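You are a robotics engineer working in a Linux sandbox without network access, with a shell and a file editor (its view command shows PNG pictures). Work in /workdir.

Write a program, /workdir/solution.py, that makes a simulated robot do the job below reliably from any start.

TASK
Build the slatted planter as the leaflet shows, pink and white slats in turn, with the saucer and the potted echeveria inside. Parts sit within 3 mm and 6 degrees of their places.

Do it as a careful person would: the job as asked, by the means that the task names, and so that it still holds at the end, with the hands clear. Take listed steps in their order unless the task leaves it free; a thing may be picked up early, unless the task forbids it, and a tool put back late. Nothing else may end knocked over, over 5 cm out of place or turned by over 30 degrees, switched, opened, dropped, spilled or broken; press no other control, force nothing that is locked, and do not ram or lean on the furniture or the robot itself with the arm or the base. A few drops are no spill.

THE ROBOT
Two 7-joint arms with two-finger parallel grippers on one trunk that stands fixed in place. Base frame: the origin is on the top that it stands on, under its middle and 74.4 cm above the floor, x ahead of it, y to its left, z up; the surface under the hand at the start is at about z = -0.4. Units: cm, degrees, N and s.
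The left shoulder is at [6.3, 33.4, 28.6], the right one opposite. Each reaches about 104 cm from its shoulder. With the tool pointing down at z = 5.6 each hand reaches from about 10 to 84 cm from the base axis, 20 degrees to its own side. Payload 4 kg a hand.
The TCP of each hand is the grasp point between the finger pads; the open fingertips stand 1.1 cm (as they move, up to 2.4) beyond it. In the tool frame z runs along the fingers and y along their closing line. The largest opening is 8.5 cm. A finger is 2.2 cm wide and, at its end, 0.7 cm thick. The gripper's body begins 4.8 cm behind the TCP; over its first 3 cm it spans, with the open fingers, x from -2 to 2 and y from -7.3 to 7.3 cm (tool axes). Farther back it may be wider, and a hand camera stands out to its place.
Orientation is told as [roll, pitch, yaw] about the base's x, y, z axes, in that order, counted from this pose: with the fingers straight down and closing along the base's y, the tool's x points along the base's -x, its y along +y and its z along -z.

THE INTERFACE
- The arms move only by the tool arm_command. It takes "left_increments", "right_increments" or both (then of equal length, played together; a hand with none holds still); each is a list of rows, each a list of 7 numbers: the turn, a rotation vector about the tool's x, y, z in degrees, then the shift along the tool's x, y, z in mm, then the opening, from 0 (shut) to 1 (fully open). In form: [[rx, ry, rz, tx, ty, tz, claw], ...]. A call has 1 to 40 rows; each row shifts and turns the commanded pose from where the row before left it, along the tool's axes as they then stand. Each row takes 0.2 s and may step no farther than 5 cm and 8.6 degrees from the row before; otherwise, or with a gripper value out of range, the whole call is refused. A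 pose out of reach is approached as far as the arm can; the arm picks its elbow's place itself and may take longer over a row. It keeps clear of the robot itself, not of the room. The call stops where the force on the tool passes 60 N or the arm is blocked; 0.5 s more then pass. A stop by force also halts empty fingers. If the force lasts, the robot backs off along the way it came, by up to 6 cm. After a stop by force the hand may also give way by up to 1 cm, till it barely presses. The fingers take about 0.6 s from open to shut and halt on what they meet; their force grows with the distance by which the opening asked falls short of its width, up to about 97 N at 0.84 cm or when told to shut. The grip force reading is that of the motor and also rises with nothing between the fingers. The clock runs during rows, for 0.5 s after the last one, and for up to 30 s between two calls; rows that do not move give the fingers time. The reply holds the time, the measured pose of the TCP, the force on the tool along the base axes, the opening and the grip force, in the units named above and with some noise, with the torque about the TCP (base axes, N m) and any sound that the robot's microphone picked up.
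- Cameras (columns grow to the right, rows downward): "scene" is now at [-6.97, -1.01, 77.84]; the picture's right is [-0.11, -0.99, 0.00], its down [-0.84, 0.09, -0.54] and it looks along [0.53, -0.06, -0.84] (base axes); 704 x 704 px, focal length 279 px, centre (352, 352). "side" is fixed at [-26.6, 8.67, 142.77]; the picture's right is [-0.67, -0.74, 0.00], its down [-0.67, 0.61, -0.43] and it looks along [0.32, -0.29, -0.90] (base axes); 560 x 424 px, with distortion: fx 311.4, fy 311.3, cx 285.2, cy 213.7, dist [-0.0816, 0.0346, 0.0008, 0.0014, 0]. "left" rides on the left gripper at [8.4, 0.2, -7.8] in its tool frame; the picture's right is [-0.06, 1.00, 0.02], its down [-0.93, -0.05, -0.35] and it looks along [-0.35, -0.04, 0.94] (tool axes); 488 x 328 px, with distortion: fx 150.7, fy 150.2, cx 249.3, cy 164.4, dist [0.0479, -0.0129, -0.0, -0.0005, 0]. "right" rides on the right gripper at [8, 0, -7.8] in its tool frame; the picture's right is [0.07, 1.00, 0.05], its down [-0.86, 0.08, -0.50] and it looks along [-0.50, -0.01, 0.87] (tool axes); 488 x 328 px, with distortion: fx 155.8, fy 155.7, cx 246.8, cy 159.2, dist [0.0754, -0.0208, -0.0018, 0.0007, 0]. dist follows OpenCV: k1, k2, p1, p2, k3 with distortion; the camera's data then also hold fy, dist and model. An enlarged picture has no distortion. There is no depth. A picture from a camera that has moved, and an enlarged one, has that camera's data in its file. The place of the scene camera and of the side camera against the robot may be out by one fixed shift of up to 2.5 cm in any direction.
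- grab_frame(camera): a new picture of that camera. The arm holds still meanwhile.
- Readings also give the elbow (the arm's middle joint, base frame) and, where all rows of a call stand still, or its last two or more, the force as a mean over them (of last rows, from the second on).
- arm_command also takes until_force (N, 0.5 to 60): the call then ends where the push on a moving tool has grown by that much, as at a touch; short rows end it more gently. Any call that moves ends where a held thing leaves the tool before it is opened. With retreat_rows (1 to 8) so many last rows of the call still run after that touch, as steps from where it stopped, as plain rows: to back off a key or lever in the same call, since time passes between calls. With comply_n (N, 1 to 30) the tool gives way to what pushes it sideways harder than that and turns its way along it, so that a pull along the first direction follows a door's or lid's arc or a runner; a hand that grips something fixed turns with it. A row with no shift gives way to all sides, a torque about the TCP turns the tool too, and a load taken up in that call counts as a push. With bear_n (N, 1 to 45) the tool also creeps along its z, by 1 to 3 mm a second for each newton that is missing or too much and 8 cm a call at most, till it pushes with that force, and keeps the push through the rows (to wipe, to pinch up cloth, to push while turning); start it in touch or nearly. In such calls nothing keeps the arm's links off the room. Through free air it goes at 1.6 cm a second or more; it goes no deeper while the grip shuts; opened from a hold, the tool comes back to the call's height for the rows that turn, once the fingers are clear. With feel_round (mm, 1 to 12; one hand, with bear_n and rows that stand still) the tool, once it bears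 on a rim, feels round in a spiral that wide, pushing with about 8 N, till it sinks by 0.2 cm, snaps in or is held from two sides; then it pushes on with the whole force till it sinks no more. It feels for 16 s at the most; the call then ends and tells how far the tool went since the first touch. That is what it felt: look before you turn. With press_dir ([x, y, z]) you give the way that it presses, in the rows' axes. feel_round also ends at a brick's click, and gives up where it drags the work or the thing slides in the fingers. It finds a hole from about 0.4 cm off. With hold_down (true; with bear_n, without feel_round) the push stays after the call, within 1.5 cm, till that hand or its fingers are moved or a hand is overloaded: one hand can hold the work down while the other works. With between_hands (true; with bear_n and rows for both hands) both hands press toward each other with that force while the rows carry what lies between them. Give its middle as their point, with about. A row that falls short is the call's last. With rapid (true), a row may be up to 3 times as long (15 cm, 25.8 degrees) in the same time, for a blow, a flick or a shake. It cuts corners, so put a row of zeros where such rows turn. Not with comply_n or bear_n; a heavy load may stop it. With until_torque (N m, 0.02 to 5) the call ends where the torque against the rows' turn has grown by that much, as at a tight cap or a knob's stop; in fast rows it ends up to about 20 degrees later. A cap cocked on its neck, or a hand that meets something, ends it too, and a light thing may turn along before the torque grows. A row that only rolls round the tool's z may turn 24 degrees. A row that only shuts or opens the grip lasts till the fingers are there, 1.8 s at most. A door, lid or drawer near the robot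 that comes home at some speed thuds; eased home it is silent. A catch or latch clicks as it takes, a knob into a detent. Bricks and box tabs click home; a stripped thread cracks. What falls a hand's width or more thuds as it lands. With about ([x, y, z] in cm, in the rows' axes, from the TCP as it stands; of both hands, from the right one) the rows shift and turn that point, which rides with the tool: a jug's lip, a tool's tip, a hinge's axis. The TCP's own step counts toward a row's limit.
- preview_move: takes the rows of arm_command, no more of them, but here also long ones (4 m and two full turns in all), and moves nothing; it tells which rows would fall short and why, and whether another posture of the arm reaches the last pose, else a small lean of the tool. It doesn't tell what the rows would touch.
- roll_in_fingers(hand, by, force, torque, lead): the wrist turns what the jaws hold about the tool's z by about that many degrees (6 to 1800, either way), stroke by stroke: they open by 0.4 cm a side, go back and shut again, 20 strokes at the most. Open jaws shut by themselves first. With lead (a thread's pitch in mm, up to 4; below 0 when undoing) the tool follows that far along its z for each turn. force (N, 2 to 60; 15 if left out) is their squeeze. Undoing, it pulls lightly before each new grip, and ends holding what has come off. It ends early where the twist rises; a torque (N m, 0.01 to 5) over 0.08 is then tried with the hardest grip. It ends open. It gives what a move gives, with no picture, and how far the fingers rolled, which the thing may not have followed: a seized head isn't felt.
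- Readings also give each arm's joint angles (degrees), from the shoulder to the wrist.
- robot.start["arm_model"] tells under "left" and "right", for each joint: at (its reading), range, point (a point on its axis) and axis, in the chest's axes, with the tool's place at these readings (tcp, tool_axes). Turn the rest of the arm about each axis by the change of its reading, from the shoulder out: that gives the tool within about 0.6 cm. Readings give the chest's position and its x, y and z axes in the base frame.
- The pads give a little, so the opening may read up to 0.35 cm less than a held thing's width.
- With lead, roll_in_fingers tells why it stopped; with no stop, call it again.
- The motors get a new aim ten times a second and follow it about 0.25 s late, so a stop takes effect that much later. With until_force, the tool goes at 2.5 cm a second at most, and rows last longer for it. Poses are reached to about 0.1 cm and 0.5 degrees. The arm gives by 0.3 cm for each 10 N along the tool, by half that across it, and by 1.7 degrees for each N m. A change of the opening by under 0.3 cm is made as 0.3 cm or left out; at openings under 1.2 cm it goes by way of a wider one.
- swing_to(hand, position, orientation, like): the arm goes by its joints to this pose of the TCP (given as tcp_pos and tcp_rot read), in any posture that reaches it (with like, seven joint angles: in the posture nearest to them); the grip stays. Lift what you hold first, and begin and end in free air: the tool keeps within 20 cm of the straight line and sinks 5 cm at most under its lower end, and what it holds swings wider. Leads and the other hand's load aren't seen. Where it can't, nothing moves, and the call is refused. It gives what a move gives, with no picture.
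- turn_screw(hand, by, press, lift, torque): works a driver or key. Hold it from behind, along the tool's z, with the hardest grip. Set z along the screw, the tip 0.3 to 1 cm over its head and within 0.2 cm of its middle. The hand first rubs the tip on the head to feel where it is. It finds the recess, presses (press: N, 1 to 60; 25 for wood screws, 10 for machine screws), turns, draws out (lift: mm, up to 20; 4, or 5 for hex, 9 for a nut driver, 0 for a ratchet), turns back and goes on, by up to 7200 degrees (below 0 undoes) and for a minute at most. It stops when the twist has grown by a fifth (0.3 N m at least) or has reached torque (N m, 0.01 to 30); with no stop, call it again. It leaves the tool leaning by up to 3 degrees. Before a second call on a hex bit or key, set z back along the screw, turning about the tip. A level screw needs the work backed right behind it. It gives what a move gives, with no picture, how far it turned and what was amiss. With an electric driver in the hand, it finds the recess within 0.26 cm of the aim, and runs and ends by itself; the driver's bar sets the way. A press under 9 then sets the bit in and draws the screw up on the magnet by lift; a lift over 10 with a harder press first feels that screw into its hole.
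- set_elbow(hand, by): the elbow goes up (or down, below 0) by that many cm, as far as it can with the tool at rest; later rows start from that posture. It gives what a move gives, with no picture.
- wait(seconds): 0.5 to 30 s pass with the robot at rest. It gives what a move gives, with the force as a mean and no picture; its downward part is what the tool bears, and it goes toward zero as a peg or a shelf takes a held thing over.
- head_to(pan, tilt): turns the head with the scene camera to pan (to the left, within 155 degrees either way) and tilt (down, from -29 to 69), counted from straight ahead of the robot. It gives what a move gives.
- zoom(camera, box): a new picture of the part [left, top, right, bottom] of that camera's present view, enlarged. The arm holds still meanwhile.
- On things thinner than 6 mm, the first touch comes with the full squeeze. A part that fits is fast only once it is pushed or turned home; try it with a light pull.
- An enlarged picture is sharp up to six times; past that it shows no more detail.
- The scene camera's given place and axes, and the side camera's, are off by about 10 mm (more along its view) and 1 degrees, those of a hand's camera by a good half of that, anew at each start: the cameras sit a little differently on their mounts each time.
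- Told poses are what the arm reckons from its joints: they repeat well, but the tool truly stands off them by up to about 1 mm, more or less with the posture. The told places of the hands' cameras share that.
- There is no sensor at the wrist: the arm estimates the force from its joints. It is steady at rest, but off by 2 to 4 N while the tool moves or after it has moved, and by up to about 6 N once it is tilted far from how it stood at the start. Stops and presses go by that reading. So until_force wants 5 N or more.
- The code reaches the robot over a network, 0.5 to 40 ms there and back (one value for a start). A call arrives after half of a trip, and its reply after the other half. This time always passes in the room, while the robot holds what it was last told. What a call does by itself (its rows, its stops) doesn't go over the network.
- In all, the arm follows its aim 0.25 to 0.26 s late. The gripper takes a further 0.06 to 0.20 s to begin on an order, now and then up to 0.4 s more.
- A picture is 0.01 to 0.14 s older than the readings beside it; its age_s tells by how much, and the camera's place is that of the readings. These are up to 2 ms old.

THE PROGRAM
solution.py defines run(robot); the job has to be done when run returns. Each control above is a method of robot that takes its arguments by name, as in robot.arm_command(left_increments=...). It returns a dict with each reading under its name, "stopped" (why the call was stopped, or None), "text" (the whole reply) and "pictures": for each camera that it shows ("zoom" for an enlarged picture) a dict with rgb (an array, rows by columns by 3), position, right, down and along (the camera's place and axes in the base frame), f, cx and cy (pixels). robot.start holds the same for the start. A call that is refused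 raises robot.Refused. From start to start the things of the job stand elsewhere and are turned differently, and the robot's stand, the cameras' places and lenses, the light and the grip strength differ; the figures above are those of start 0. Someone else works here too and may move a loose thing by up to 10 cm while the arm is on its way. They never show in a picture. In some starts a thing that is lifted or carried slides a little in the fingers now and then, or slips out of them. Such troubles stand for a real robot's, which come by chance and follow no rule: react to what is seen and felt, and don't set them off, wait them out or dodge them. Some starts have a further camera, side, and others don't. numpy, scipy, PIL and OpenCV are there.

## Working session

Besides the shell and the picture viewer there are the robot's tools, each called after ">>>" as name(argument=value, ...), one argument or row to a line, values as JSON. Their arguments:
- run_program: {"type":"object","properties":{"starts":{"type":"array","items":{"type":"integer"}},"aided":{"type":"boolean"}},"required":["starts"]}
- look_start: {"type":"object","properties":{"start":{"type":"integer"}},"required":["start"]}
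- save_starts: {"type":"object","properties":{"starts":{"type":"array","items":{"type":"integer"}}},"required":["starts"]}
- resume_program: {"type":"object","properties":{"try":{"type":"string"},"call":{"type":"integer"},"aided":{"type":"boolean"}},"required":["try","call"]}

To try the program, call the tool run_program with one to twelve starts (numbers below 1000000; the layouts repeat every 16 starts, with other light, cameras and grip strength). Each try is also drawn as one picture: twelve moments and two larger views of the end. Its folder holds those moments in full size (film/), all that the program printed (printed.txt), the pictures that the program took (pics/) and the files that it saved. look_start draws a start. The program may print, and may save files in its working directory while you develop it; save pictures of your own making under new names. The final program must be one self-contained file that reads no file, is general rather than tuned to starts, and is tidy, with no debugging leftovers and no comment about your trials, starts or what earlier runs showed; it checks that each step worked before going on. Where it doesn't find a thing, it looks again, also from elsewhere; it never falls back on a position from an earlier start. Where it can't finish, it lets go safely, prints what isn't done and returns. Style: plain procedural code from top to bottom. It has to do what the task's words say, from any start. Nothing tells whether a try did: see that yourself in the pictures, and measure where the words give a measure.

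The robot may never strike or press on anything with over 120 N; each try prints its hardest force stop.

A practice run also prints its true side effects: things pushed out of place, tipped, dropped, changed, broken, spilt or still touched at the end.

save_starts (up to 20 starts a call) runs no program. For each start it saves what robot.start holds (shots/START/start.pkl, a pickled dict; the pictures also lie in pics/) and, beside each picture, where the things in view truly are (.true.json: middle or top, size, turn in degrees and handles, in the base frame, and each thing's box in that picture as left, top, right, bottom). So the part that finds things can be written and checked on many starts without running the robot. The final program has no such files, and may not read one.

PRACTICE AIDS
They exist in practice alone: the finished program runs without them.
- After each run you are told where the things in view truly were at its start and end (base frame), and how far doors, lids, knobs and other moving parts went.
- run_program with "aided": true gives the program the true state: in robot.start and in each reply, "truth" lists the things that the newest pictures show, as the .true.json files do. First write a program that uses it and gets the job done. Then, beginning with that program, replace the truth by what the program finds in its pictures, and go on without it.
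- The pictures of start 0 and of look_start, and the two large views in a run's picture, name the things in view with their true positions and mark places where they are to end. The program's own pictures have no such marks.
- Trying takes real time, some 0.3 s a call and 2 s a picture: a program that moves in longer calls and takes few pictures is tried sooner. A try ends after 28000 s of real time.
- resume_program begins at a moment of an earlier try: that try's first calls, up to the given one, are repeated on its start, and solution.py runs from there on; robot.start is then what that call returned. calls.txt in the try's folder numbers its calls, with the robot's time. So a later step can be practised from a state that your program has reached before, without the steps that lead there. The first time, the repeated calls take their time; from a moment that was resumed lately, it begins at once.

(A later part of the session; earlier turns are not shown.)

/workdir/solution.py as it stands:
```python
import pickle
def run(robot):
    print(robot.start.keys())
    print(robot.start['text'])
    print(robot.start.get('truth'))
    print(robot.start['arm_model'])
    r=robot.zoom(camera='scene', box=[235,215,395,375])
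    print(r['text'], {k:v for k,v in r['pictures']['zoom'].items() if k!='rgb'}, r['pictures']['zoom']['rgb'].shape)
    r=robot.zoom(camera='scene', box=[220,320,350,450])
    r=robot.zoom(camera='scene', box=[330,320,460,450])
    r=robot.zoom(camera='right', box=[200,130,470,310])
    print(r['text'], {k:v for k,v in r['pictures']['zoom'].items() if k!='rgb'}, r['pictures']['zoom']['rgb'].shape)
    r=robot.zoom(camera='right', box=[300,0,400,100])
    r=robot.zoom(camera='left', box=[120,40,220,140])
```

```bash
cd /workdir; cat > tr.py <<'E'
import json,pickle,sys
for s in range(16):
    T={}
    for c in ['scene','left','right','side']:
        try: t=json.load(open(f'shots/{s}/pics/000_{c}.true.json'))['things']
        except Exception as e: continue
        for x in t: T[(x['name'],tuple(x.get('centre',x.get('top',[0]))))]=x
    st=pickle.load(open(f'shots/{s}/start.pkl','rb'))
    print('==',s,st['left_tcp_pos'],st['right_tcp_pos'],st['left_tcp_rot'],st['right_tcp_rot'],st['head pan, tilt'],st['pictures']['scene']['position'],st['pictures']['scene']['f'],list(st['pictures']),st['chest position'])
    print('  ',st['left_joint angles'],st['right_joint angles'])
    sl=sorted([x for x in T.values() if 'slat' in x['name']],key=lambda x:-x['centre'][1])
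    print('  slats',[(x['name'][0],x['centre'][0],x['centre'][1]) for x in sl],sl[0]['size'],sl[0]['foot_top_z'],set(x['yaw'] for x in sl))
    for x in T.values():
        if 'slat' not in x['name']: print('  ',x['name'],x.get('centre'),x.get('size'),x.get('yaw'),x.get('foot_top_z'))
E
python3 tr.py
```

```text
== 0 [50.92, 36.53, 29.49] [44.11, -13.0, 31.91] [0.0, 0.0, 0.0] [0.0, 0.0, 0.0] [-6.4, 57.6] [-6.97 -1.01 77.84] 279.1 ['scene', 'right', 'left', 'side'] [-0.01, 0.01, 28.56]
   [38.5, 32.8, 73.0, 85.4, -31.4, 84.8, -145.3] [0.3, 21.3, -39.7, 83.2, 13.6, 80.4, 139.6]
  slats [('p', 26.9, 28.0), ('w', 26.8, 24.0), ('p', 26.7, 20.0), ('p', 26.5, 15.9), ('w', 25.6, -10.2), ('w', 25.4, -14.2), ('w', 25.3, -18.2), ('p', 25.1, -22.3)] [2.6, 0.6, 6.8] [0.9, 7.7] {88.0}
   top ring [39.6, 21.5, 1.9] [10.1, 10.1, 1.1] -119.0 [1.4, 2.4]
   drip saucer [34.9, -14.4, 1.6] [5.6, 5.5, 2.1] 69.0 [0.5, 2.6]
   potted echeveria [32.6, -27.4, 5.7] [5.4, 5.4, 10.3] 143.0 [0.5, 10.8]
   planter leaflet [61.6, 3.0, 12.9] [42.0, 19.3, 26.5] -91.0 [-0.4, 26.2]
   planter project board [34.6, 2.5, 0.8] [80.3, 29.6, 2.3] -92.0 [-0.4, 1.9]
   planter base [30.8, 2.7, 1.4] [10.1, 10.1, 1.7] -92.0 [0.5, 2.2]
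   yellow t-shirt [29.1, 58.4, 3.1] None None None
== 1 [53.62, 9.23, 25.42] [52.32, -36.77, 28.19] [-0.1, -0.1, 0.1] [0.0, 0.0, 0.0] [-5.3, 57.3] [-6.9  -0.84 77.89] 324.4 ['scene', 'right', 'left', 'side'] [-0.01, -0.01, 28.57]
   [10.7, 35.8, -29.3, 70.8, 17.0, 77.5, 141.0] [34.2, 32.7, 65.9, 84.2, -29.8, 82.3, -147.8]
  slats [('p', 23.4, 18.5), ('w', 24.3, 14.4), ('p', 25.2, 10.4), ('w', 26.1, 6.3), ('p', 32.0, -20.1), ('p', 32.9, -24.1), ('w', 33.8, -28.2), ('w', 34.7, -32.2)] [2.7, 0.6, 7.0] [1.0, 8.0] {-79.0, -78.0, -77.0, 103.0}
   top ring [39.5, 15.5, 2.0] [10.5, 10.5, 1.1] -93.0 [1.4, 2.5]
   drip saucer [50.2, -13.5, 1.6] [5.8, 5.7, 2.2] 117.0 [0.6, 2.7]
   potted echeveria [53.8, -27.1, 5.9] [5.6, 5.6, 10.7] 96.0 [0.6, 11.2]
   planter leaflet [64.4, 1.0, 12.9] [42.0, 19.3, 26.5] -77.0 [-0.3, 26.2]
   planter project board [37.8, -4.9, 0.8] [82.9, 30.6, 2.4] -77.0 [-0.3, 2.0]
   planter base [33.9, -5.8, 1.4] [10.5, 10.5, 1.8] -77.0 [0.6, 2.3]
== 2 [43.38, 45.28, 28.97] [37.6, 0.68, 33.22] [0.0, 0.0, 0.0] [0.0, 0.0, 0.0] [6.8, 60.2] [-7.43  1.02 77.43] 289.3 ['scene', 'right', 'left', 'side'] [-0.01, 0.01, 28.58]
   [29.9, 20.4, 66.4, 96.5, -19.3, 75.8, -140.0] [46.7, 20.8, 0.1, 76.0, 0.0, 83.1, 133.4]
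  slats [('w', 22.9, 32.4), ('p', 23.2, 28.5), ('p', 23.5, 24.6), ('p', 23.8, 20.7), ('p', 25.7, -4.7), ('w', 26.0, -8.6), ('w', 26.3, -12.5), ('w', 26.6, -16.4)] [2.5, 0.6, 6.6] [1.0, 7.6] {-86.0, 94.0}
   top ring [35.3, 28.7, 1.9] [9.9, 9.9, 1.0] -71.0 [1.4, 2.4]
   drip saucer [44.2, 12.0, 1.6] [5.5, 5.4, 2.1] 30.0 [0.6, 2.6]
   potted echeveria [36.9, -19.4, 5.6] [5.3, 5.3, 10.0] 82.0 [0.6, 10.6]
   brush pot [41.4, 65.6, 4.5] [7.0, 7.0, 9.5] -17.0 [-0.3, 9.2]
   planter base [29.4, 8.4, 1.4] [9.9, 9.9, 1.7] -86.0 [0.6, 2.3]
   planter project board [33.1, 8.7, 0.9] [78.1, 28.8, 2.2] -86.0 [-0.3, 2.0]
   planter leaflet [60.0, 9.3, 13.0] [42.0, 19.3, 26.5] -87.0 [-0.3, 26.3]
   yellow t-shirt [21.3, 63.6, 3.2] None None None
== 3 [49.72, 21.84, 29.86] [44.25, -12.2, 29.57] [0.0, 0.0, 0.0] [0.0, 0.0, 0.0] [-14.6, 68.1] [-9.06 -1.82 76.35] 293.0 ['scene', 'right', 'left', 'side'] [0.02, -0.0, 28.57]
   [-11.6, 25.1, -39.7, 82.1, 16.0, 78.6, 151.4] [7.2, 21.1, -30.5, 85.7, 10.8, 76.1, 141.5]
  slats [('w', 24.4, 23.5), ('p', 24.9, 19.5), ('p', 25.5, 15.5), ('p', 26.1, 11.5), ('w', 29.9, -14.4), ('w', 30.5, -18.4), ('w', 31.1, -22.4), ('p', 31.7, -26.4)] [2.6, 0.6, 6.8] [1.1, 7.9] {98.0, -82.0}
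   top ring [38.0, 19.4, 2.1] [10.2, 10.2, 1.1] 98.0 [1.6, 2.6]
   drip saucer [43.2, 3.8, 1.8] [5.7, 5.5, 2.1] 95.0 [0.7, 2.8]
   potted echeveria [38.0, -30.3, 5.9] [5.5, 5.5, 10.3] -121.0 [0.7, 11.0]
   planter leaflet [62.4, 9.4, 13.1] [42.0, 19.3, 26.5] -81.0 [-0.2, 26.4]
   planter base [32.8, -0.8, 1.6] [10.2, 10.2, 1.7] -82.0 [0.7, 2.4]
   planter project board [36.5, -0.2, 1.0] [80.5, 29.7, 2.3] -82.0 [-0.2, 2.1]
== 4 [41.94, 18.87, 31.85] [43.38, -15.35, 32.89] [0.0, 0.0, 0.0] [0.0, -0.1, -0.1] [5.5, 57.6] [-6.95  0.88 77.83] 352.0 ['scene', 'right', 'left', 'side'] [0.01, 0.0, 28.56]
   [-0.3, 12.8, -27.1, 91.4, 5.9, 77.2, 152.4] [-4.5, 18.8, -41.4, 84.8, 12.5, 81.1, 142.6]
  slats [('p', 26.5, 33.3), ('w', 26.7, 29.3), ('w', 26.9, 25.2), ('w', 27.1, 21.1), ('w', 28.2, -5.5), ('p', 28.4, -9.5), ('p', 28.6, -13.6), ('p', 28.7, -17.7)] [2.6, 0.6, 6.9] [0.7, 7.6] {-88.0, 92.0}
   top ring [37.0, 27.8, 1.7] [10.3, 10.3, 1.1] -157.0 [1.2, 2.2]
   drip saucer [49.8, -3.4, 1.4] [5.7, 5.6, 2.1] -86.0 [0.3, 2.5]
   potted echeveria [39.2, -20.6, 5.5] [5.5, 5.5, 10.5] -122.0 [0.3, 10.8]
   planter leaflet [63.4, 10.2, 12.7] [42.0, 19.3, 26.5] -88.0 [-0.6, 26.0]
   planter base [32.5, 8.0, 1.2] [10.3, 10.3, 1.7] -88.0 [0.3, 2.1]
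   planter project board [36.4, 8.2, 0.6] [81.5, 30.1, 2.3] -88.0 [-0.6, 1.8]
== 5 [45.58, 5.71, 24.93] [53.48, -37.15, 24.3] [0.0, 0.0, -0.1] [0.0, 0.1, -0.1] [-15.7, 65.3] [-8.58 -2.09 76.7 ] 348.3 ['scene', 'right', 'left', 'side'] [0.0, 0.0, 28.59]
   [21.6, 27.7, -20.2, 82.9, 9.7, 71.2, 137.3] [32.9, 37.1, 66.1, 86.6, -34.2, 78.8, -144.5]
  slats [('w', 31.4, 18.2), ('w', 30.8, 14.3), ('p', 30.2, 10.5), ('p', 29.6, 6.6), ('p', 25.7, -18.5), ('p', 25.1, -22.4), ('w', 24.5, -26.2), ('w', 23.9, -30.1)] [2.5, 0.6, 6.6] [0.7, 7.3] {81.0, -99.0}
   top ring [41.1, 10.3, 1.6] [9.8, 9.8, 1.0] -71.0 [1.1, 2.1]
   drip saucer [45.4, -24.5, 1.3] [5.5, 5.3, 2.1] 114.0 [0.3, 2.3]
   potted echeveria [31.1, -34.3, 5.3] [5.3, 5.3, 10.0] 7.0 [0.3, 10.3]
   cactus [57.3, -56.8, 7.5] [9.0, 8.8, 16.1] 69.0 [-0.6, 15.5]
   planter leaflet [62.9, -11.4, 12.7] [42.0, 19.3, 26.5] -99.0 [-0.6, 26.0]
   planter project board [35.9, -7.2, 0.5] [77.9, 28.8, 2.2] -99.0 [-0.6, 1.7]
   planter base [32.2, -6.7, 1.1] [9.8, 9.8, 1.7] -99.0 [0.3, 1.9]
   cactus [70.1, 20.4, 7.5] [9.0, 8.8, 16.1] -157.0 [-0.6, 15.5]
== 6 [40.48, 21.84, 30.89] [42.69, -17.07, 32.91] [0.0, 0.0, 0.0] [0.1, -0.1, 0.0] [7.5, 65.2] [-8.34  1.01 76.71] 276.4 ['scene', 'right', 'left', 'side'] [0.01, -0.01, 28.58]
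   [-37.5, 25.6, -80.0, 95.8, 25.6, 80.4, 134.0] [-14.6, 19.4, -52.7, 87.0, 15.5, 81.2, 141.1]
  slats [('w', 35.1, 35.1), ('w', 34.2, 31.2), ('p', 33.3, 27.3), ('w', 32.4, 23.5), ('p', 26.6, -1.7), ('w', 25.7, -5.5), ('p', 24.8, -9.4), ('p', 24.0, -13.2)] [2.5, 0.6, 6.7] [0.4, 7.1] {-103.0, 77.0}
   top ring [46.6, 25.2, 1.3] [10.0, 10.0, 1.0] 74.0 [0.8, 1.9]
   drip saucer [35.9, -3.2, 1.0] [5.6, 5.4, 2.1] 59.0 [0.0, 2.1]
   potted echeveria [29.7, -17.5, 5.1] [5.4, 5.4, 10.2] 38.0 [0.0, 10.2]
   planter base [34.1, 9.8, 0.8] [10.0, 10.0, 1.7] -103.0 [0.0, 1.7]
   planter project board [37.8, 9.0, 0.3] [79.1, 29.2, 2.3] -103.0 [-0.9, 1.4]
   planter leaflet [64.4, 4.6, 12.4] [42.0, 19.3, 26.5] -102.0 [-0.9, 25.7]
== 7 [45.02, 9.24, 28.67] [38.33, -25.35, 35.25] [0.0, 0.1, 0.0] [0.1, 0.0, -0.1] [-9.7, 61.4] [-7.7  -1.43 77.26] 265.4 ['scene', 'right', 'left', 'side'] [-0.01, -0.0, 28.58]
   [16.1, 23.2, -22.6, 83.0, 8.9, 75.7, 140.8] [123.7, -30.1, 76.0, 96.7, 29.1, 91.1, 130.8]
  slats [('p', 21.4, 23.1), ('p', 22.1, 19.0), ('w', 22.8, 14.9), ('w', 23.5, 10.8), ('w', 28.0, -16.1), ('w', 28.7, -20.2), ('p', 29.4, -24.3), ('p', 30.1, -28.4)] [2.7, 0.6, 7.1] [0.8, 7.9] {-80.0, 100.0}
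   top ring [34.7, 18.3, 1.8] [10.5, 10.5, 1.1] -101.0 [1.3, 2.4]
   drip saucer [47.1, -3.6, 1.5] [5.9, 5.7, 2.2] -68.0 [0.4, 2.6]
   potted echeveria [41.9, -28.8, 5.8] [5.7, 5.7, 10.7] -48.0 [0.4, 11.1]
   planter leaflet [61.5, 3.4, 12.8] [42.0, 19.3, 26.5] -80.0 [-0.5, 26.0]
   planter project board [34.6, -1.1, 0.7] [83.5, 30.8, 2.4] -80.0 [-0.5, 1.9]
   planter base [30.6, -1.8, 1.3] [10.5, 10.5, 1.8] -80.0 [0.4, 2.2]
== 8 [45.28, 30.08, 31.67] [44.63, -10.87, 31.43] [0.0, -0.1, 0.0] [0.1, -0.1, 0.1] [12.5, 57.6] [-7.12  1.97 77.84] 266.7 ['scene', 'right', 'left', 'side'] [0.01, 0.0, 28.58]
   [130.5, -44.5, 78.9, 92.7, 43.9, 95.8, 129.7] [7.0, 22.3, -33.7, 81.3, 12.3, 80.0, 139.2]
  slats [('p', 23.5, 25.3), ('w', 23.6, 21.1), ('p', 23.7, 16.9), ('p', 23.8, 12.8), ('p', 24.4, -14.4), ('w', 24.5, -18.6), ('w', 24.6, -22.8), ('w', 24.7, -26.9)] [2.7, 0.6, 7.1] [0.9, 8.0] {91.0, -89.0}
   top ring [38.2, 19.2, 1.9] [10.5, 10.5, 1.1] -115.0 [1.4, 2.4]
   drip saucer [31.5, -12.4, 1.6] [5.9, 5.7, 2.2] -108.0 [0.5, 2.7]
   potted echeveria [33.4, -21.4, 5.8] [5.7, 5.7, 10.7] -122.0 [0.5, 11.2]
   planter leaflet [60.2, -2.6, 12.8] [42.0, 19.3, 26.5] -89.0 [-0.4, 26.1]
   cactus [61.9, 33.3, 7.6] [9.0, 8.8, 16.1] 1.0 [-0.4, 15.7]
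   planter project board [33.0, -0.6, 0.8] [83.4, 30.8, 2.4] -89.0 [-0.4, 1.9]
   planter base [29.1, -0.7, 1.4] [10.5, 10.5, 1.8] -89.0 [0.5, 2.2]
   brush pot [52.6, 55.3, 4.3] [7.0, 7.0, 9.5] 147.0 [-0.4, 9.1]
== 9 [43.24, 15.54, 30.6] [43.96, -13.48, 33.92] [0.0, 0.0, 0.0] [0.0, 0.0, 0.0] [-2.3, 67.1] [-8.65 -0.29 76.46] 289.9 ['scene', 'right', 'left', 'side'] [0.01, 0.0, 28.59]
   [-3.9, 19.0, -39.9, 88.6, 12.4, 76.9, 142.8] [0.9, 19.8, -38.0, 80.7, 12.1, 83.5, 141.5]
  slats [('p', 20.9, 24.0), ('p', 21.6, 20.1), ('w', 22.3, 16.3), ('w', 23.0, 12.4), ('p', 27.8, -12.8), ('w', 28.5, -16.6), ('p', 29.2, -20.5), ('w', 29.9, -24.3)] [2.5, 0.6, 6.6] [1.1, 7.7] {-79.0, 101.0}
   top ring [35.3, 19.9, 2.0] [9.9, 9.9, 1.0] -58.0 [1.5, 2.5]
   drip saucer [42.4, -0.8, 1.7] [5.5, 5.4, 2.1] 169.0 [0.6, 2.7]
   potted echeveria [48.3, -23.0, 5.7] [5.3, 5.3, 10.1] -116.0 [0.6, 10.7]
   planter leaflet [60.1, 6.6, 13.1] [42.0, 19.3, 26.5] -80.0 [-0.2, 26.3]
   planter project board [33.7, 1.4, 0.9] [78.5, 29.0, 2.2] -79.0 [-0.2, 2.0]
   planter base [30.0, 0.7, 1.5] [9.9, 9.9, 1.7] -79.0 [0.6, 2.3]
   cactus [70.8, -26.0, 7.8] [9.0, 8.8, 16.1] -131.0 [-0.2, 15.9]
== 10 [41.12, 20.7, 34.1] [42.4, -17.86, 30.39] [0.0, 0.0, 0.0] [0.1, 0.0, -0.1] [0.4, 58.0] [-6.990e+00  6.000e-02  7.776e+01] 293.7 ['scene', 'right', 'left', 'side'] [0.01, 0.0, 28.58]
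   [-34.6, 25.8, -80.6, 89.4, 25.5, 86.5, 133.2] [-16.7, 19.9, -53.7, 91.6, 16.3, 76.8, 140.8]
  slats [('w', 32.1, 30.7), ('w', 31.3, 26.9), ('p', 30.4, 23.1), ('p', 29.5, 19.2), ('w', 23.8, -5.7), ('p', 22.9, -9.5), ('w', 22.1, -13.3), ('p', 21.2, -17.2)] [2.5, 0.6, 6.6] [0.4, 7.0] {-103.0, 77.0, 79.0}
   top ring [44.9, 21.8, 1.3] [9.9, 9.9, 1.0] 98.0 [0.8, 1.8]
   drip saucer [46.4, -1.4, 1.0] [5.5, 5.4, 2.1] 135.0 [0.0, 2.0]
   potted echeveria [32.0, -25.1, 5.0] [5.3, 5.3, 10.1] -51.0 [0.0, 10.0]
   planter leaflet [63.4, 7.9, 12.4] [42.0, 19.3, 26.5] -102.0 [-0.9, 25.6]
   planter base [31.2, 5.7, 0.8] [9.9, 9.9, 1.7] -103.0 [0.0, 1.6]
   planter project board [34.9, 4.9, 0.2] [78.4, 28.9, 2.2] -103.0 [-0.9, 1.4]
== 11 [43.73, 14.19, 29.74] [42.41, -17.87, 33.22] [0.0, 0.0, 0.1] [0.0, -0.1, 0.0] [-2.8, 59.7] [-7.29 -0.43 77.51] 315.1 ['scene', 'right', 'left', 'side'] [-0.01, -0.01, 28.59]
   [-1.4, 20.8, -39.4, 87.9, 13.4, 76.2, 140.6] [-17.2, 18.8, -54.5, 87.4, 15.4, 81.6, 141.9]
  slats [('w', 26.3, 27.2), ('w', 25.9, 23.3), ('p', 25.5, 19.3), ('p', 25.1, 15.4), ('w', 22.4, -10.1), ('w', 22.0, -14.1), ('p', 21.6, -18.0), ('p', 21.2, -21.9)] [2.5, 0.6, 6.7] [1.0, 7.7] {-96.0, 83.0, 84.0}
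   top ring [37.4, 20.5, 1.9] [9.9, 9.9, 1.0] -73.0 [1.4, 2.4]
   drip saucer [38.0, 0.2, 1.6] [5.5, 5.4, 2.1] -70.0 [0.6, 2.6]
   potted echeveria [37.2, -24.6, 5.6] [5.3, 5.3, 10.1] 180.0 [0.6, 10.7]
   planter leaflet [58.1, -7.1, 13.0] [42.0, 19.3, 26.5] -97.0 [-0.3, 26.3]
   planter project board [32.2, 1.8, 0.8] [78.8, 29.1, 2.3] -96.0 [-0.3, 2.0]
   planter base [28.4, 2.1, 1.4] [9.9, 9.9, 1.7] -96.0 [0.6, 2.3]
== 12 [44.83, 39.3, 26.61] [45.39, -7.54, 29.88] [-0.1, 0.0, 0.0] [0.1, -0.1, 0.0] [-3.9, 67.3] [-8.7  -0.49 76.44] 315.2 ['scene', 'right', 'left', 'side'] [-0.01, 0.01, 28.6]
   [37.8, 21.9, 65.5, 99.6, -21.0, 72.2, -147.3] [21.2, 23.8, -17.7, 79.1, 7.2, 78.2, 141.0]
  slats [('p', 29.2, 29.2), ('p', 28.6, 25.2), ('p', 28.1, 21.1), ('w', 27.6, 17.0), ('p', 24.1, -9.5), ('w', 23.5, -13.6), ('w', 23.0, -17.7), ('w', 22.5, -21.7)] [2.6, 0.6, 6.9] [1.2, 8.1] {83.0, -97.0}
   top ring [41.4, 21.4, 2.2] [10.4, 10.4, 1.1] 83.0 [1.6, 2.7]
   drip saucer [45.6, -9.0, 1.8] [5.8, 5.6, 2.2] -98.0 [0.8, 2.9]
   potted echeveria [37.0, -24.7, 6.0] [5.6, 5.6, 10.6] 101.0 [0.8, 11.3]
   planter leaflet [60.9, -2.6, 13.1] [42.0, 19.3, 26.5] -98.0 [-0.1, 26.4]
   cactus [58.1, 57.0, 7.9] [9.0, 8.8, 16.1] -67.0 [-0.1, 16.0]
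   yellow t-shirt [34.3, 58.7, 3.4] None None None
   planter project board [34.5, 2.6, 1.0] [82.1, 30.3, 2.3] -97.0 [-0.1, 2.2]
   planter base [30.7, 3.1, 1.6] [10.4, 10.4, 1.8] -97.0 [0.8, 2.5]
== 13 [41.47, 19.89, 33.05] [43.13, -15.94, 34.11] [0.0, 0.0, 0.0] [0.0, 0.0, 0.0] [3.4, 68.8] [-8.97  0.41 76.26] 288.4 ['scene', 'right', 'left', 'side'] [-0.0, -0.0, 28.59]
   [-31.0, 24.4, -74.9, 90.1, 23.6, 83.8, 134.7] [-4.5, 17.4, -39.9, 83.8, 11.2, 82.8, 144.5]
  slats [('w', 30.5, 27.5), ('p', 29.8, 23.4), ('w', 29.2, 19.4), ('p', 28.6, 15.3), ('p', 24.6, -11.2), ('w', 24.0, -15.2), ('p', 23.4, -19.3), ('w', 22.7, -23.3)] [2.6, 0.6, 6.9] [0.5, 7.5] {81.0, -99.0}
   top ring [43.1, 21.2, 1.5] [10.4, 10.4, 1.1] 35.0 [1.0, 2.0]
   drip saucer [40.7, -3.0, 1.2] [5.8, 5.6, 2.2] -163.0 [0.1, 2.3]
   potted echeveria [32.8, -23.6, 5.4] [5.6, 5.6, 10.6] 118.0 [0.1, 10.6]
   planter leaflet [61.6, -2.6, 12.5] [42.0, 19.3, 26.5] -99.0 [-0.8, 25.7]
   planter base [31.4, 1.3, 1.0] [10.4, 10.4, 1.8] -99.0 [0.1, 1.9]
   planter project board [35.3, 0.8, 0.4] [82.1, 30.3, 2.3] -99.0 [-0.8, 1.6]
== 14 [53.6, 8.96, 30.27] [42.88, -33.42, 25.81] [0.0, 0.0, 0.1] [0.1, -0.1, 0.0] [-3.5, 61.4] [-7.6  -0.52 77.25] 366.0 ['scene', 'right', 'left', 'side'] [-0.01, 0.01, 28.57]
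   [11.9, 34.6, -29.3, 63.4, 16.2, 85.8, 142.0] [-54.3, 37.6, -87.3, 101.7, 38.4, 79.0, 139.2]
  slats [('w', 32.0, 27.9), ('p', 31.5, 23.8), ('w', 31.0, 19.7), ('w', 30.5, 15.6), ('w', 27.2, -11.2), ('p', 26.7, -15.3), ('p', 26.2, -19.4), ('p', 25.7, -23.6)] [2.7, 0.6, 7.0] [1.2, 8.2] {83.0, -97.0}
   top ring [44.4, 20.1, 2.2] [10.5, 10.5, 1.1] 57.0 [1.6, 2.7]
   drip saucer [45.9, 2.7, 1.8] [5.8, 5.7, 2.2] -127.0 [0.7, 2.9]
   potted echeveria [43.4, -28.3, 6.1] [5.6, 5.6, 10.7] 137.0 [0.7, 11.4]
   planter leaflet [64.6, -0.5, 13.1] [42.0, 19.3, 26.5] -97.0 [-0.2, 26.4]
   planter project board [37.7, 1.1, 1.0] [82.8, 30.6, 2.4] -97.0 [-0.2, 2.2]
   planter base [33.7, 1.6, 1.6] [10.5, 10.5, 1.8] -97.0 [0.7, 2.5]
   window handle [80.1, 0.7, 63.5] None None None
== 15 [43.76, 14.14, 28.83] [48.96, -23.53, 25.06] [0.0, 0.1, 0.1] [0.0, 0.0, 0.0] [-14.0, 57.1] [-7.12 -2.21 77.91] 279.7 ['scene', 'right', 'left', 'side'] [-0.02, -0.02, 28.56]
   [-1.4, 21.3, -39.4, 89.0, 13.7, 74.7, 140.2] [-19.0, 28.0, -47.6, 90.4, 21.5, 71.1, 147.7]
  slats [('w', 24.3, 22.8), ('p', 24.9, 18.8), ('w', 25.5, 14.8), ('p', 26.1, 10.9), ('w', 29.8, -14.9), ('p', 30.4, -18.9), ('p', 31.0, -22.8), ('w', 31.6, -26.8)] [2.6, 0.6, 6.8] [1.1, 7.8] {98.0, -82.0}
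   top ring [36.3, 18.8, 2.0] [10.1, 10.1, 1.0] -62.0 [1.5, 2.5]
   drip saucer [45.9, 3.7, 1.7] [5.6, 5.5, 2.1] 18.0 [0.6, 2.7]
   potted echeveria [47.7, -21.8, 5.8] [5.4, 5.4, 10.3] 56.0 [0.6, 10.9]
   planter leaflet [63.4, 3.1, 13.0] [42.0, 19.3, 26.5] -82.0 [-0.2, 26.3]
   planter project board [36.4, -0.8, 0.9] [80.0, 29.5, 2.3] -82.0 [-0.2, 2.1]
   planter base [32.7, -1.3, 1.5] [10.1, 10.1, 1.7] -82.0 [0.6, 2.4]
   cactus [60.9, 45.3, 7.8] [9.0, 8.8, 16.1] 130.0 [-0.2, 15.9]
```

```bash
cd /workdir; python3 -c "
from PIL import Image
import pickle
W=Image.new('RGB',(1600,1200))
for s in range(16):
    st=pickle.load(open(f'shots/{s}/start.pkl','rb'))
    im=Image.fromarray(st['pictures']['scene']['rgb']).crop((150,200,550,500))
    W.paste(im,((s%4)*400,(s//4)*300))
W.save('/tmp/m.png')
"
```

```text
(no output)
```

View /tmp/m.png

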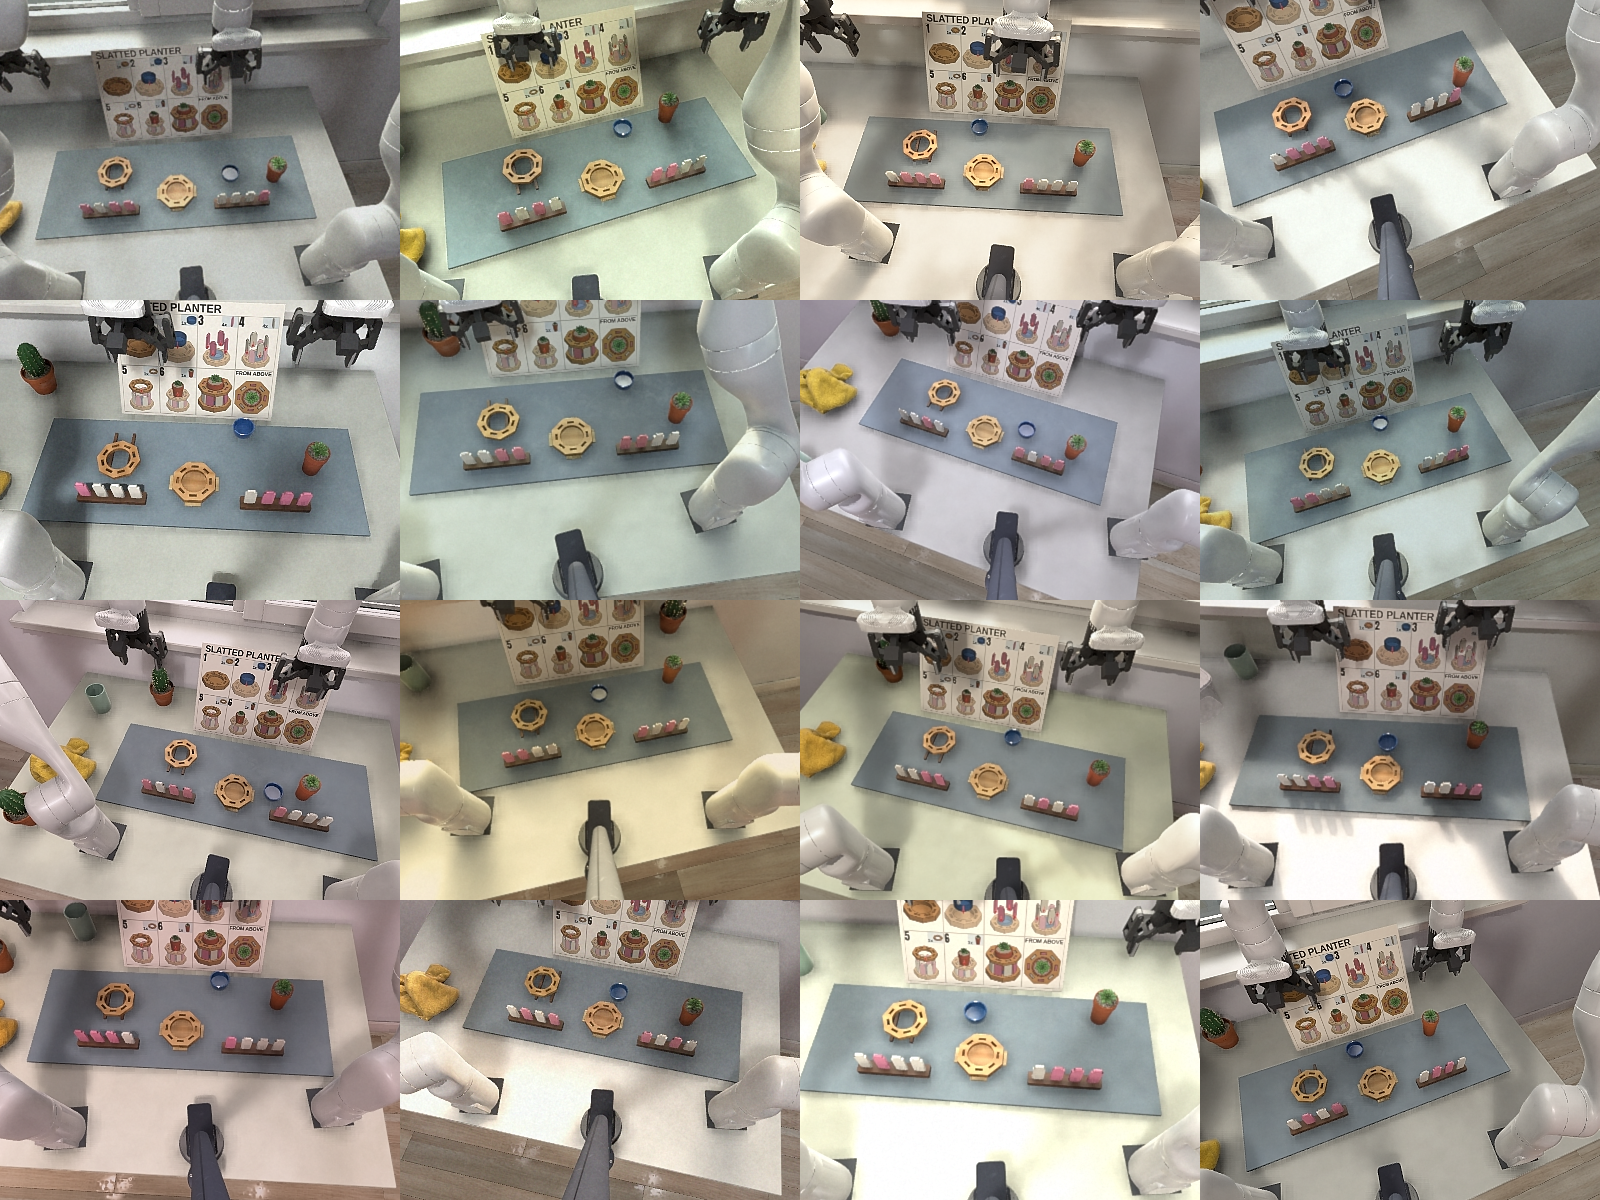

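```bash
mkdir -p /workdir/dev; cd /workdir; cat > dev/lib0.py <<'E'
import numpy as np, cv2, pickle, time
from scipy.spatial.transform import Rotation as Rot
DOWN=np.diag([-1.,1.,-1.])
S={}
def rz(a): return Rot.from_euler('z',a,degrees=True).as_matrix()
def ori(yaw,pitch=0,roll=0): return rz(yaw)@Rot.from_euler('xy',[roll,pitch],degrees=True).as_matrix()@DOWN
def init(robot):
    S['robot']=robot; S['r']=robot.start; S['claw']={h:min(1,robot.start[h+'_grip_width']/8.5) for h in('left','right')}; S['log']=[]
    S['cmd']={h:pose(h) for h in('left','right')}
def pose(h,r=None):
    r=r or S['r']
    return np.array(r[h+'_tcp_pos'],float),Rot.from_euler('xyz',r[h+'_tcp_rot'],degrees=True).as_matrix()@DOWN
def show(h,tag=''):
    r=S['r']; print(tag,'t',r['t'],r[h+'_tcp_pos'],r[h+'_tcp_rot'],'F',r[h+'_ft_force'],'w',r[h+'_grip_width'],r[h+'_finger_force'],'J',r[h+'_joint angles'],r['stopped'])
def move(h,p=None,R=None,claw=None,step=4.,turn=8.,still=0,meas=False,**kw):
    p0,R0=pose(h) if meas else S['cmd'][h]
    p=p0 if p is None else np.array(p,float); R=R0 if R is None else R
    if claw is not None: S['claw'][h]=claw
    w=Rot.from_matrix(R0.T@R).as_rotvec(degrees=True)
    n=int(max(1,np.ceil(np.linalg.norm(p-p0)/step),np.ceil(np.linalg.norm(w)/turn)))
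    rows=[]
    for i in range(n):
        Ri=R0@Rot.from_rotvec(w*i/n,degrees=True).as_matrix()
        rows.append([*(w/n),*(Ri.T@(p-p0)*10/n),S['claw'][h]])
    rows+=[[0]*6+[S['claw'][h]]]*still
    rows=[[float(x) for x in r] for r in rows]
    for i in range(0,len(rows),40):
        S['r']=S['robot'].arm_command(**{h+'_increments':rows[i:i+40]},**kw)
        if S['r']['stopped']: break
    S['cmd'][h]=pose(h) if (S['r']['stopped'] or 'bear_n' in kw) else (p,R)
    return S['r']
def proj(c,P):
    d=np.asarray(P,float)-c['position']; z=d@c['along']; x=d@c['right']/z; y=d@c['down']/z
    if 'dist' in c:
        k1,k2,p1,p2,k3=c['dist']; r=x*x+y*y; g=1+k1*r+k2*r*r+k3*r**3
        x,y=x*g+2*p1*x*y+p2*(r+2*x*x),y*g+p1*(r+2*y*y)+2*p2*x*y
    return np.stack([c['cx']+c['f']*x,c['cy']+c.get('fy',c['f'])*y],-1)
def camnow(h):
    st=S.get('first',S['robot'].start); c=dict(st['pictures'][h])
    if h in('left','right'):
        p0,R0=pose(h,st); p,R=pose(h); D=R@R0.T
        c['position']=p+D@(c['position']-p0)
        for k in('right','down','along'): c[k]=D@c[k]
    return c
def zoom(h,P,rad,tag=''):
    c=camnow(h); H,W=c['rgb'].shape[:2]
    u,v=proj(c,P); z=(np.array(P)-c['position'])@c['along']
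    hh=min(H/2,max(H/12,rad*c['f']/z)); hw=hh*W/H
    u=np.clip(u,hw,W-hw); v=np.clip(v,hh,H-hh)
    box=[int(round(x)) for x in(u-hw,v-hh,u+hw,v+hh)]
    r=S['robot'].zoom(camera=h,box=box)
    S['log'].append(dict(tag=tag,cam=h,pic=r['pictures']['zoom'],box=box,r={k:v for k,v in S['r'].items() if k not in('pictures','arm_model')}))
    return r
def grab(h,tag=''):
    r=S['robot'].grab_frame(camera=h)
    S['log'].append(dict(tag=tag,cam=h,pic=r['pictures'][h],r={k:v for k,v in S['r'].items() if k not in('pictures','arm_model')}))
    return r
def save(): pickle.dump(S['log'],open('log.pkl','wb'))
E
cat > dev/e1.py <<'E'
def run(robot):
    init(robot)
    B=np.array([30.8,2.7,2.2])
    r=move('right',[36,2.7,12],ori(0)); print(r['text'],r.keys(),list(r['pictures'])); 
    r=zoom('right',B,6.5); print(r['text'],r.keys())
    r=grab('right'); print(r['text'],r.keys())
    for yaw in(45,90,135,180):
        move('right',B+rz(yaw)@[3,0,8],ori(yaw)); show('right',B+rz(yaw)@[3,0,8])
        zoom('right',B,6.5)
    move('right',B+[0,0,12],ori(90));show('right')
    move('right',B+[0,0,12],ori(0));show('right')
    for yaw in(-45,-90):
        move('right',B+rz(yaw)@[3,0,8],ori(yaw)); show('right',B+rz(yaw)@[3,0,8])
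        zoom('right',B,6.5)
    move('right',[25.6,-10.2,14],ori(0));show('right')
    move('right',[20,-10.2,5],ori(0),claw=0.3);show('right')
    zoom('right',[25.6,-10.2,4.5],4)
    move('right',[20,-10.2,11],ori(0),claw=1);show('right')
    move('right',[25,-10.2,10],ori(0));show('right')
    zoom('right',[25.6,-10.2,7],1)
    zoom('right',[25.6,-10.2,2],1)
    move('right',[25.6,-10.2,11],ori(88),claw=0.3);show('right')
    zoom('right',[25.6,-10.2,7],1)
    move('right',[25.6,-10.2,7.2]);show('right')
    move('right',claw=0,still=2);show('right')
    grab('right')
    for i in range(4):
        move('right',[25.6,-10.2,7.2+.4*(i+1)],still=2);show('right')
    move('right',[25.6,-10.2,16]);show('right')
    move('right',[33,-3,20],ori(0));show('right')
    zoom('right',[33,-3,17],4)
    move('left',[36,20,25],ori(-90));show('left')
    move('left',[33,5,19],ori(-90,-50));show('left')
    grab('left')
    zoom('left',[33,-3,17],4.5)
    zoom('left',[33,-3,14.5],1)
    move('right',[33,-3,20],ori(45));show('right')
    zoom('left',[33,-3,17],4.5)
    zoom('left',[33,-3,14.5],1)
    move('right',[33,-3,20],ori(90));show('right')
    zoom('left',[33,-3,17],4.5)
    zoom('left',[33,-3,14.5],1)
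    grab('scene')
    save()
E
cat dev/lib0.py dev/e1.py > solution.py
```

```text
(no output)
```

>>> run_program(
  starts=[0],
  aided=true,
)

```text
start 0: the program ran to its end; ended at 46 s after 48 calls; force stops 0; side effects: none; picture: runs/003_start0/film.png
truly, at the start (base frame, cm): pink slat middle [26.5, 15.9, 4.3], turned 88.0 degrees; white slat middle [25.4, -14.2, 4.3], turned 88.0 degrees; pink slat middle [26.9, 28.0, 4.3], turned 88.0 degrees; white slat middle [26.8, 24.0, 4.3], turned 88.0 degrees; pink slat middle [25.1, -22.3, 4.3], turned 88.0 degrees; white slat middle [25.3, -18.2, 4.3], turned 88.0 degrees; pink slat middle [26.7, 20.0, 4.3], turned 88.0 degrees; white slat middle [25.6, -10.2, 4.3], turned 88.0 degrees; top ring middle [39.6, 21.5, 1.9], turned -119.0 degrees; drip saucer middle [34.9, -14.4, 1.6], turned 69.0 degrees; potted echeveria middle [32.6, -27.4, 5.7], turned 143.0 degrees; planter leaflet middle [61.6, 3.0, 12.9], turned -91.0 degrees; planter project board middle [34.6, 2.5, 0.8], turned -92.0 degrees; planter base middle [30.8, 2.7, 1.4], turned -92.0 degrees; yellow t-shirt middle [29.1, 58.4, 3.1], its own corners (two of the hem, then the upper outer ends) [[23.0, 56.2, -0.2], [28.2, 60.7, -0.2], [39.6, 56.9, -0.2], [31.4, 54.4, -0.3]], the middle of its top edge [30.6, 56.2, 7.3], 17% lying open
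truly, at the end (base frame, cm): pink slat middle [26.5, 15.9, 4.3], turned 88.0 degrees; white slat middle [25.4, -14.2, 4.3], turned 88.0 degrees; pink slat middle [26.9, 28.0, 4.3], turned 88.0 degrees; white slat middle [26.8, 24.0, 4.3], turned 88.0 degrees; pink slat middle [25.1, -22.3, 4.3], turned 88.0 degrees; white slat middle [25.3, -18.2, 4.3], turned 88.0 degrees; pink slat middle [26.7, 20.0, 4.3], turned 88.0 degrees; white slat middle [25.6, -10.2, 4.3], turned 88.0 degrees; top ring middle [39.6, 21.5, 1.9], turned -119.0 degrees; drip saucer middle [34.9, -14.4, 1.6], turned 69.0 degrees; potted echeveria middle [32.6, -27.4, 5.7], turned 143.0 degrees; planter base middle [30.8, 2.7, 1.4], turned -92.0 degrees; planter project board middle [34.6, 2.5, 0.8], turned -92.0 degrees; planter leaflet middle [61.6, 3.0, 12.9], turned -91.0 degrees
4  0.57867966 10.2       ] t 15.8 [30.09, -0.43, 10.11] [0.2, -0.2, -105.4] F [-0.7, 0.1, 1.3] w 8.51 0.0 J [10.5, 55.9, -75.4, 109.6, 60.4, 67.6, -35.0] None
[30.8 -0.3 10.2] t 17.4 [28.29, 0.96, 10.22] [0.1, 0.1, -150.1] F [0.4, -1.1, 0.3] w 8.51 0.0 J [16.0, 49.3, -66.8, 109.6, 53.7, 60.0, -77.0] None
 t 20.5 [17.11, 0.5, 13.94] [0.1, 0.0, -60.1] F [0.9, -1.3, 0.6] w 8.51 0.0 J [21.9, 55.3, -88.4, 116.6, 58.9, 74.1, -13.7] None
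 t 21.7 [14.26, 5.45, 4.98] [-0.1, -0.2, -60.0] F [-0.6, -0.9, 1.3] w 2.53 0.1 J [34.8, 64.7, -76.0, 114.2, 70.9, 68.2, -22.1] None
 t 23.1 [14.3, 5.37, 10.94] [0.2, 0.1, -59.9] F [-1.5, -1.2, -0.1] w 8.51 0.0 J [32.3, 59.3, -82.5, 111.7, 63.3, 72.9, -17.9] None
 t 24.0 [16.81, 1.09, 10.0] [0.2, 0.3, -60.0] F [0.9, -1.1, 0.7] w 8.51 0.1 J [24.6, 59.1, -83.8, 118.8, 64.9, 70.7, -17.4] None
 t 26.7 [17.13, 0.56, 10.98] [0.3, 0.1, 28.3] F [-0.7, -1.7, 2.5] w 2.56 0.6 J [23.9, 70.6, -97.1, 118.8, 69.7, 86.4, 65.0] None
 t 27.6 [17.16, 0.55, 7.19] [0.3, 0.1, 28.1] F [-0.4, -0.7, 1.2] w 2.56 0.0 J [24.7, 74.4, -93.0, 120.9, 75.2, 84.3, 62.7] None
 t 29.1 [17.11, 0.55, 7.16] [0.3, 0.1, 28.1] F [0.1, -1.2, 1.0] w 0.0 76.6 J [24.8, 74.4, -93.0, 121.0, 75.1, 84.3, 62.6] None
 t 30.2 [17.09, 0.57, 7.6] [0.3, 0.1, 28.0] F [0.6, -0.1, 0.7] w 0.0 77.2 J [24.7, 73.9, -93.4, 120.7, 74.5, 84.4, 62.8] None
 t 31.3 [17.09, 0.57, 8.0] [0.3, 0.1, 28.0] F [-0.9, -0.3, 0.5] w 0.0 77.6 J [24.6, 73.5, -93.8, 120.5, 73.9, 84.6, 63.0] None
 t 32.4 [17.1, 0.57, 8.41] [0.3, 0.1, 28.1] F [-1.1, -0.6, 0.1] w 0.0 76.8 J [24.5, 73.0, -94.2, 120.3, 73.3, 84.8, 63.3] None
 t 33.5 [17.09, 0.55, 8.79] [0.3, 0.1, 28.1] F [0.1, -0.7, -0.4] w 0.0 77.2 J [24.5, 72.6, -94.6, 120.1, 72.7, 84.9, 63.5] None
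 t 34.4 [17.1, 0.54, 15.98] [0.3, 0.0, 28.0] F [-0.8, -0.2, 0.2] w 0.0 77.3 J [23.1, 66.3, -102.5, 115.0, 63.5, 90.3, 67.3] None
 t 37.1 [27.13, -2.27, 19.94] [0.0, -0.1, -60.2] F [-1.7, 0.3, 1.1] w 0.0 76.6 J [5.3, 51.6, -92.7, 107.6, 52.5, 81.3, 9.0] None
 t 40.0 [35.99, 20.03, 25.04] [-0.1, 0.2, -90.3] F [0.7, 0.6, 0.6] w 8.51 0.0 J [71.4, 8.2, 54.9, 112.1, -7.4, 63.5, -103.2] None
 t 42.1 [33.03, 5.01, 19.09] [0.3, -49.8, -90.1] F [0.5, 4.1, -0.6] w 8.51 0.1 J [31.8, 22.0, 29.0, 136.9, -80.9, 61.3, -27.9] None
 t 43.8 [27.09, -2.29, 19.97] [-0.1, 0.1, -15.0] F [-0.3, 0.4, 0.7] w 0.0 76.9 J [7.0, 60.3, -101.4, 107.6, 58.3, 90.7, 47.2] None
 t 45.5 [27.05, -2.29, 19.99] [0.2, -0.1, 30.2] F [0.5, -0.8, 0.9] w 0.0 76.6 J [9.6, 68.0, -109.2, 108.0, 62.9, 99.8, 86.4] None
```

```bash
cd /workdir; d=$(ls -d runs/* | tail -1); ls $d; cat $d/printed.txt | head -40
```

```text
calls.txt
film
film.png
log.pkl
pics
printed.txt
solution.py
t: 2.0
left_tcp_pos: [50.92, 36.53, 29.49]
left_tcp_rot: [0.0, 0.0, 0.0]
left_ft_force: [0.1, -0.2, -0.7]
left_ft_torque: [0.0, 0.03, 0.03]
left_grip_width: 8.51
left_finger_force: 0.0
left_joint angles: [38.5, 32.8, 73.0, 85.4, -31.4, 84.8, -145.4]
left_elbow: [24.9, 19.19, 63.61]
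right_tcp_pos: [36.01, 2.7, 11.94]
right_tcp_rot: [-0.2, 0.0, -0.1]
right_ft_force: [-0.6, 0.4, 1.5]
right_ft_torque: [0.1, -0.11, 0.05]
right_grip_width: 8.51
right_finger_force: 0.1
right_joint angles: [28.3, 38.3, -33.9, 97.2, 25.9, 52.7, 107.4]
right_elbow: [28.99, -21.29, 61.8]
right joints allow a turn about the tool's z of: [360.0, -100.0]
chest position: [-0.01, 0.01, 28.56]
chest axes: [[1.0, 0.0, 0.0], [0.0, 1.0, 0.0], [0.0, 0.0, 1.0]]
head pan, tilt: [-6.4, 57.6] dict_keys(['stopped', 'text', 't', 'left_tcp_pos', 'left_tcp_rot', 'left_ft_force', 'left_ft_torque', 'left_grip_width', 'left_finger_force', 'left_joint angles', 'left_elbow', 'right_tcp_pos', 'right_tcp_rot', 'right_ft_force', 'right_ft_torque', 'right_grip_width', 'right_finger_force', 'right_joint angles', 'right_elbow', "right joints allow a turn about the tool's z of", 'chest position', 'chest axes', 'head pan, tilt', 'truth', 'pictures']) []
2.76 times; it has an f, cx and cy of its own dict_keys(['stopped', 'text', '2.76 times; it has an f, cx and cy of its own', 'truth', 'pictures'])
taken dict_keys(['stopped', 'text', 'taken', 'truth', 'pictures'])
[32.92132034  4.82132034 10.2       ] t 3.7 [32.92, 4.86, 10.17] [0.0, 0.1, 45.2] F [0.2, -1.5, 0.2] w 8.51 0.2 J [26.8, 43.6, -44.7, 98.4, 36.9, 53.8, 138.8] None
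[30.8  5.7 10.2] t 5.4 [30.88, 5.64, 10.22] [0.1, 0.0, 89.9] F [0.0, -0.6, 0.5] w 8.51 0.0 J [23.0, 49.1, -57.9, 99.2, 47.7, 59.9, 171.7] None
[28.67867966  4.82132034 10.2       ] t 7.5 [29.41, 5.12, 10.22] [0.2, -0.1, 119.9] F [-0.8, -1.1, 0.0] w 8.51 0.1 J [23.5, 94.2, -117.3, 101.6, 88.5, 117.4, 175.5] None
[27.8  2.7 10.2] t 8.2 [29.4, 5.13, 10.24] [0.1, -0.1, 119.9] F [-0.8, -1.1, 0.0] w 8.51 0.2 J [23.5, 94.1, -117.2, 101.6, 88.5, 117.4, 175.4] None
 t 11.1 [30.85, 2.5, 14.15] [-0.1, 0.1, 29.7] F [0.3, 0.1, 0.8] w 8.51 0.1 J [12.8, 71.6, -98.0, 101.6, 70.3, 93.8, 93.4] None
 t 14.0 [30.93, 2.43, 14.22] [0.0, -0.2, -60.1] F [-0.8, -0.6, -0.5] w 8.51 0.1 J [11.9, 60.5, -85.4, 101.5, 61.6, 80.6, 10.1] None
[32.92132034  0.57867966 10.2       ] t 15.8 [30.09, -0.43, 10.11] [0.2, -0.2, -105.4] F [-0.7, 0.1, 1.3] w 8.51 0.0 J [10.5, 55.9, -75.4, 109.6, 60.4, 67.6, -35.0] None
[30.8 -0.3 10.2] t 17.4 [28.29, 0.96, 10.22] [0.1, 0.1, -150.1] F [0.4, -1.1, 0.3] w 8.51 0.0 J [16.0, 49.3, -66.8, 109.6, 53.7, 60.0, -77.0] None
 t 20.5 [17.11, 0.5, 13.94] [0.1, 0.0, -60.1] F [0.9, -1.3, 0.6] w 8.51 0.0 J [21.9, 55.3, -88.4, 116.6, 58.9, 74.1, -13.7] None
 t 21.7 [14.26, 5.45, 4.98] [-0.1, -0.2, -60.0] F [-0.6, -0.9, 1.3] w 2.53 0.1 J [34.8, 64.7, -76.0, 114.2, 70.9, 68.2, -22.1] None
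 t 23.1 [14.3, 5.37, 10.94] [0.2, 0.1, -59.9] F [-1.5, -1.2, -0.1] w 8.51 0.0 J [32.3, 59.3, -82.5, 111.7, 63.3, 72.9, -17.9] None
 t 24.0 [16.81, 1.09, 10.0] [0.2, 0.3, -60.0] F [0.9, -1.1, 0.7] w 8.51 0.1 J [24.6, 59.1, -83.8, 118.8, 64.9, 70.7, -17.4] None
 t 26.7 [17.13, 0.56, 10.98] [0.3, 0.1, 28.3] F [-0.7, -1.7, 2.5] w 2.56 0.6 J [23.9, 70.6, -97.1, 118.8, 69.7, 86.4, 65.0] None
 t 27.6 [17.16, 0.55, 7.19] [0.3, 0.1, 28.1] F [-0.4, -0.7, 1.2] w 2.56 0.0 J [24.7, 74.4, -93.0, 120.9, 75.2, 84.3, 62.7] None
 t 29.1 [17.11, 0.55, 7.16] [0.3, 0.1, 28.1] F [0.1, -1.2, 1.0] w 0.0 76.6 J [24.8, 74.4, -93.0, 121.0, 75.1, 84.3, 62.6] None
 t 30.2 [17.09, 0.57, 7.6] [0.3, 0.1, 28.0] F [0.6, -0.1, 0.7] w 0.0 77.2 J [24.7, 73.9, -93.4, 120.7, 74.5, 84.4, 62.8] None
 t 31.3 [17.09, 0.57, 8.0] [0.3, 0.1, 28.0] F [-0.9, -0.3, 0.5] w 0.0 77.6 J [24.6, 73.5, -93.8, 120.5, 73.9, 84.6, 63.0] None
```

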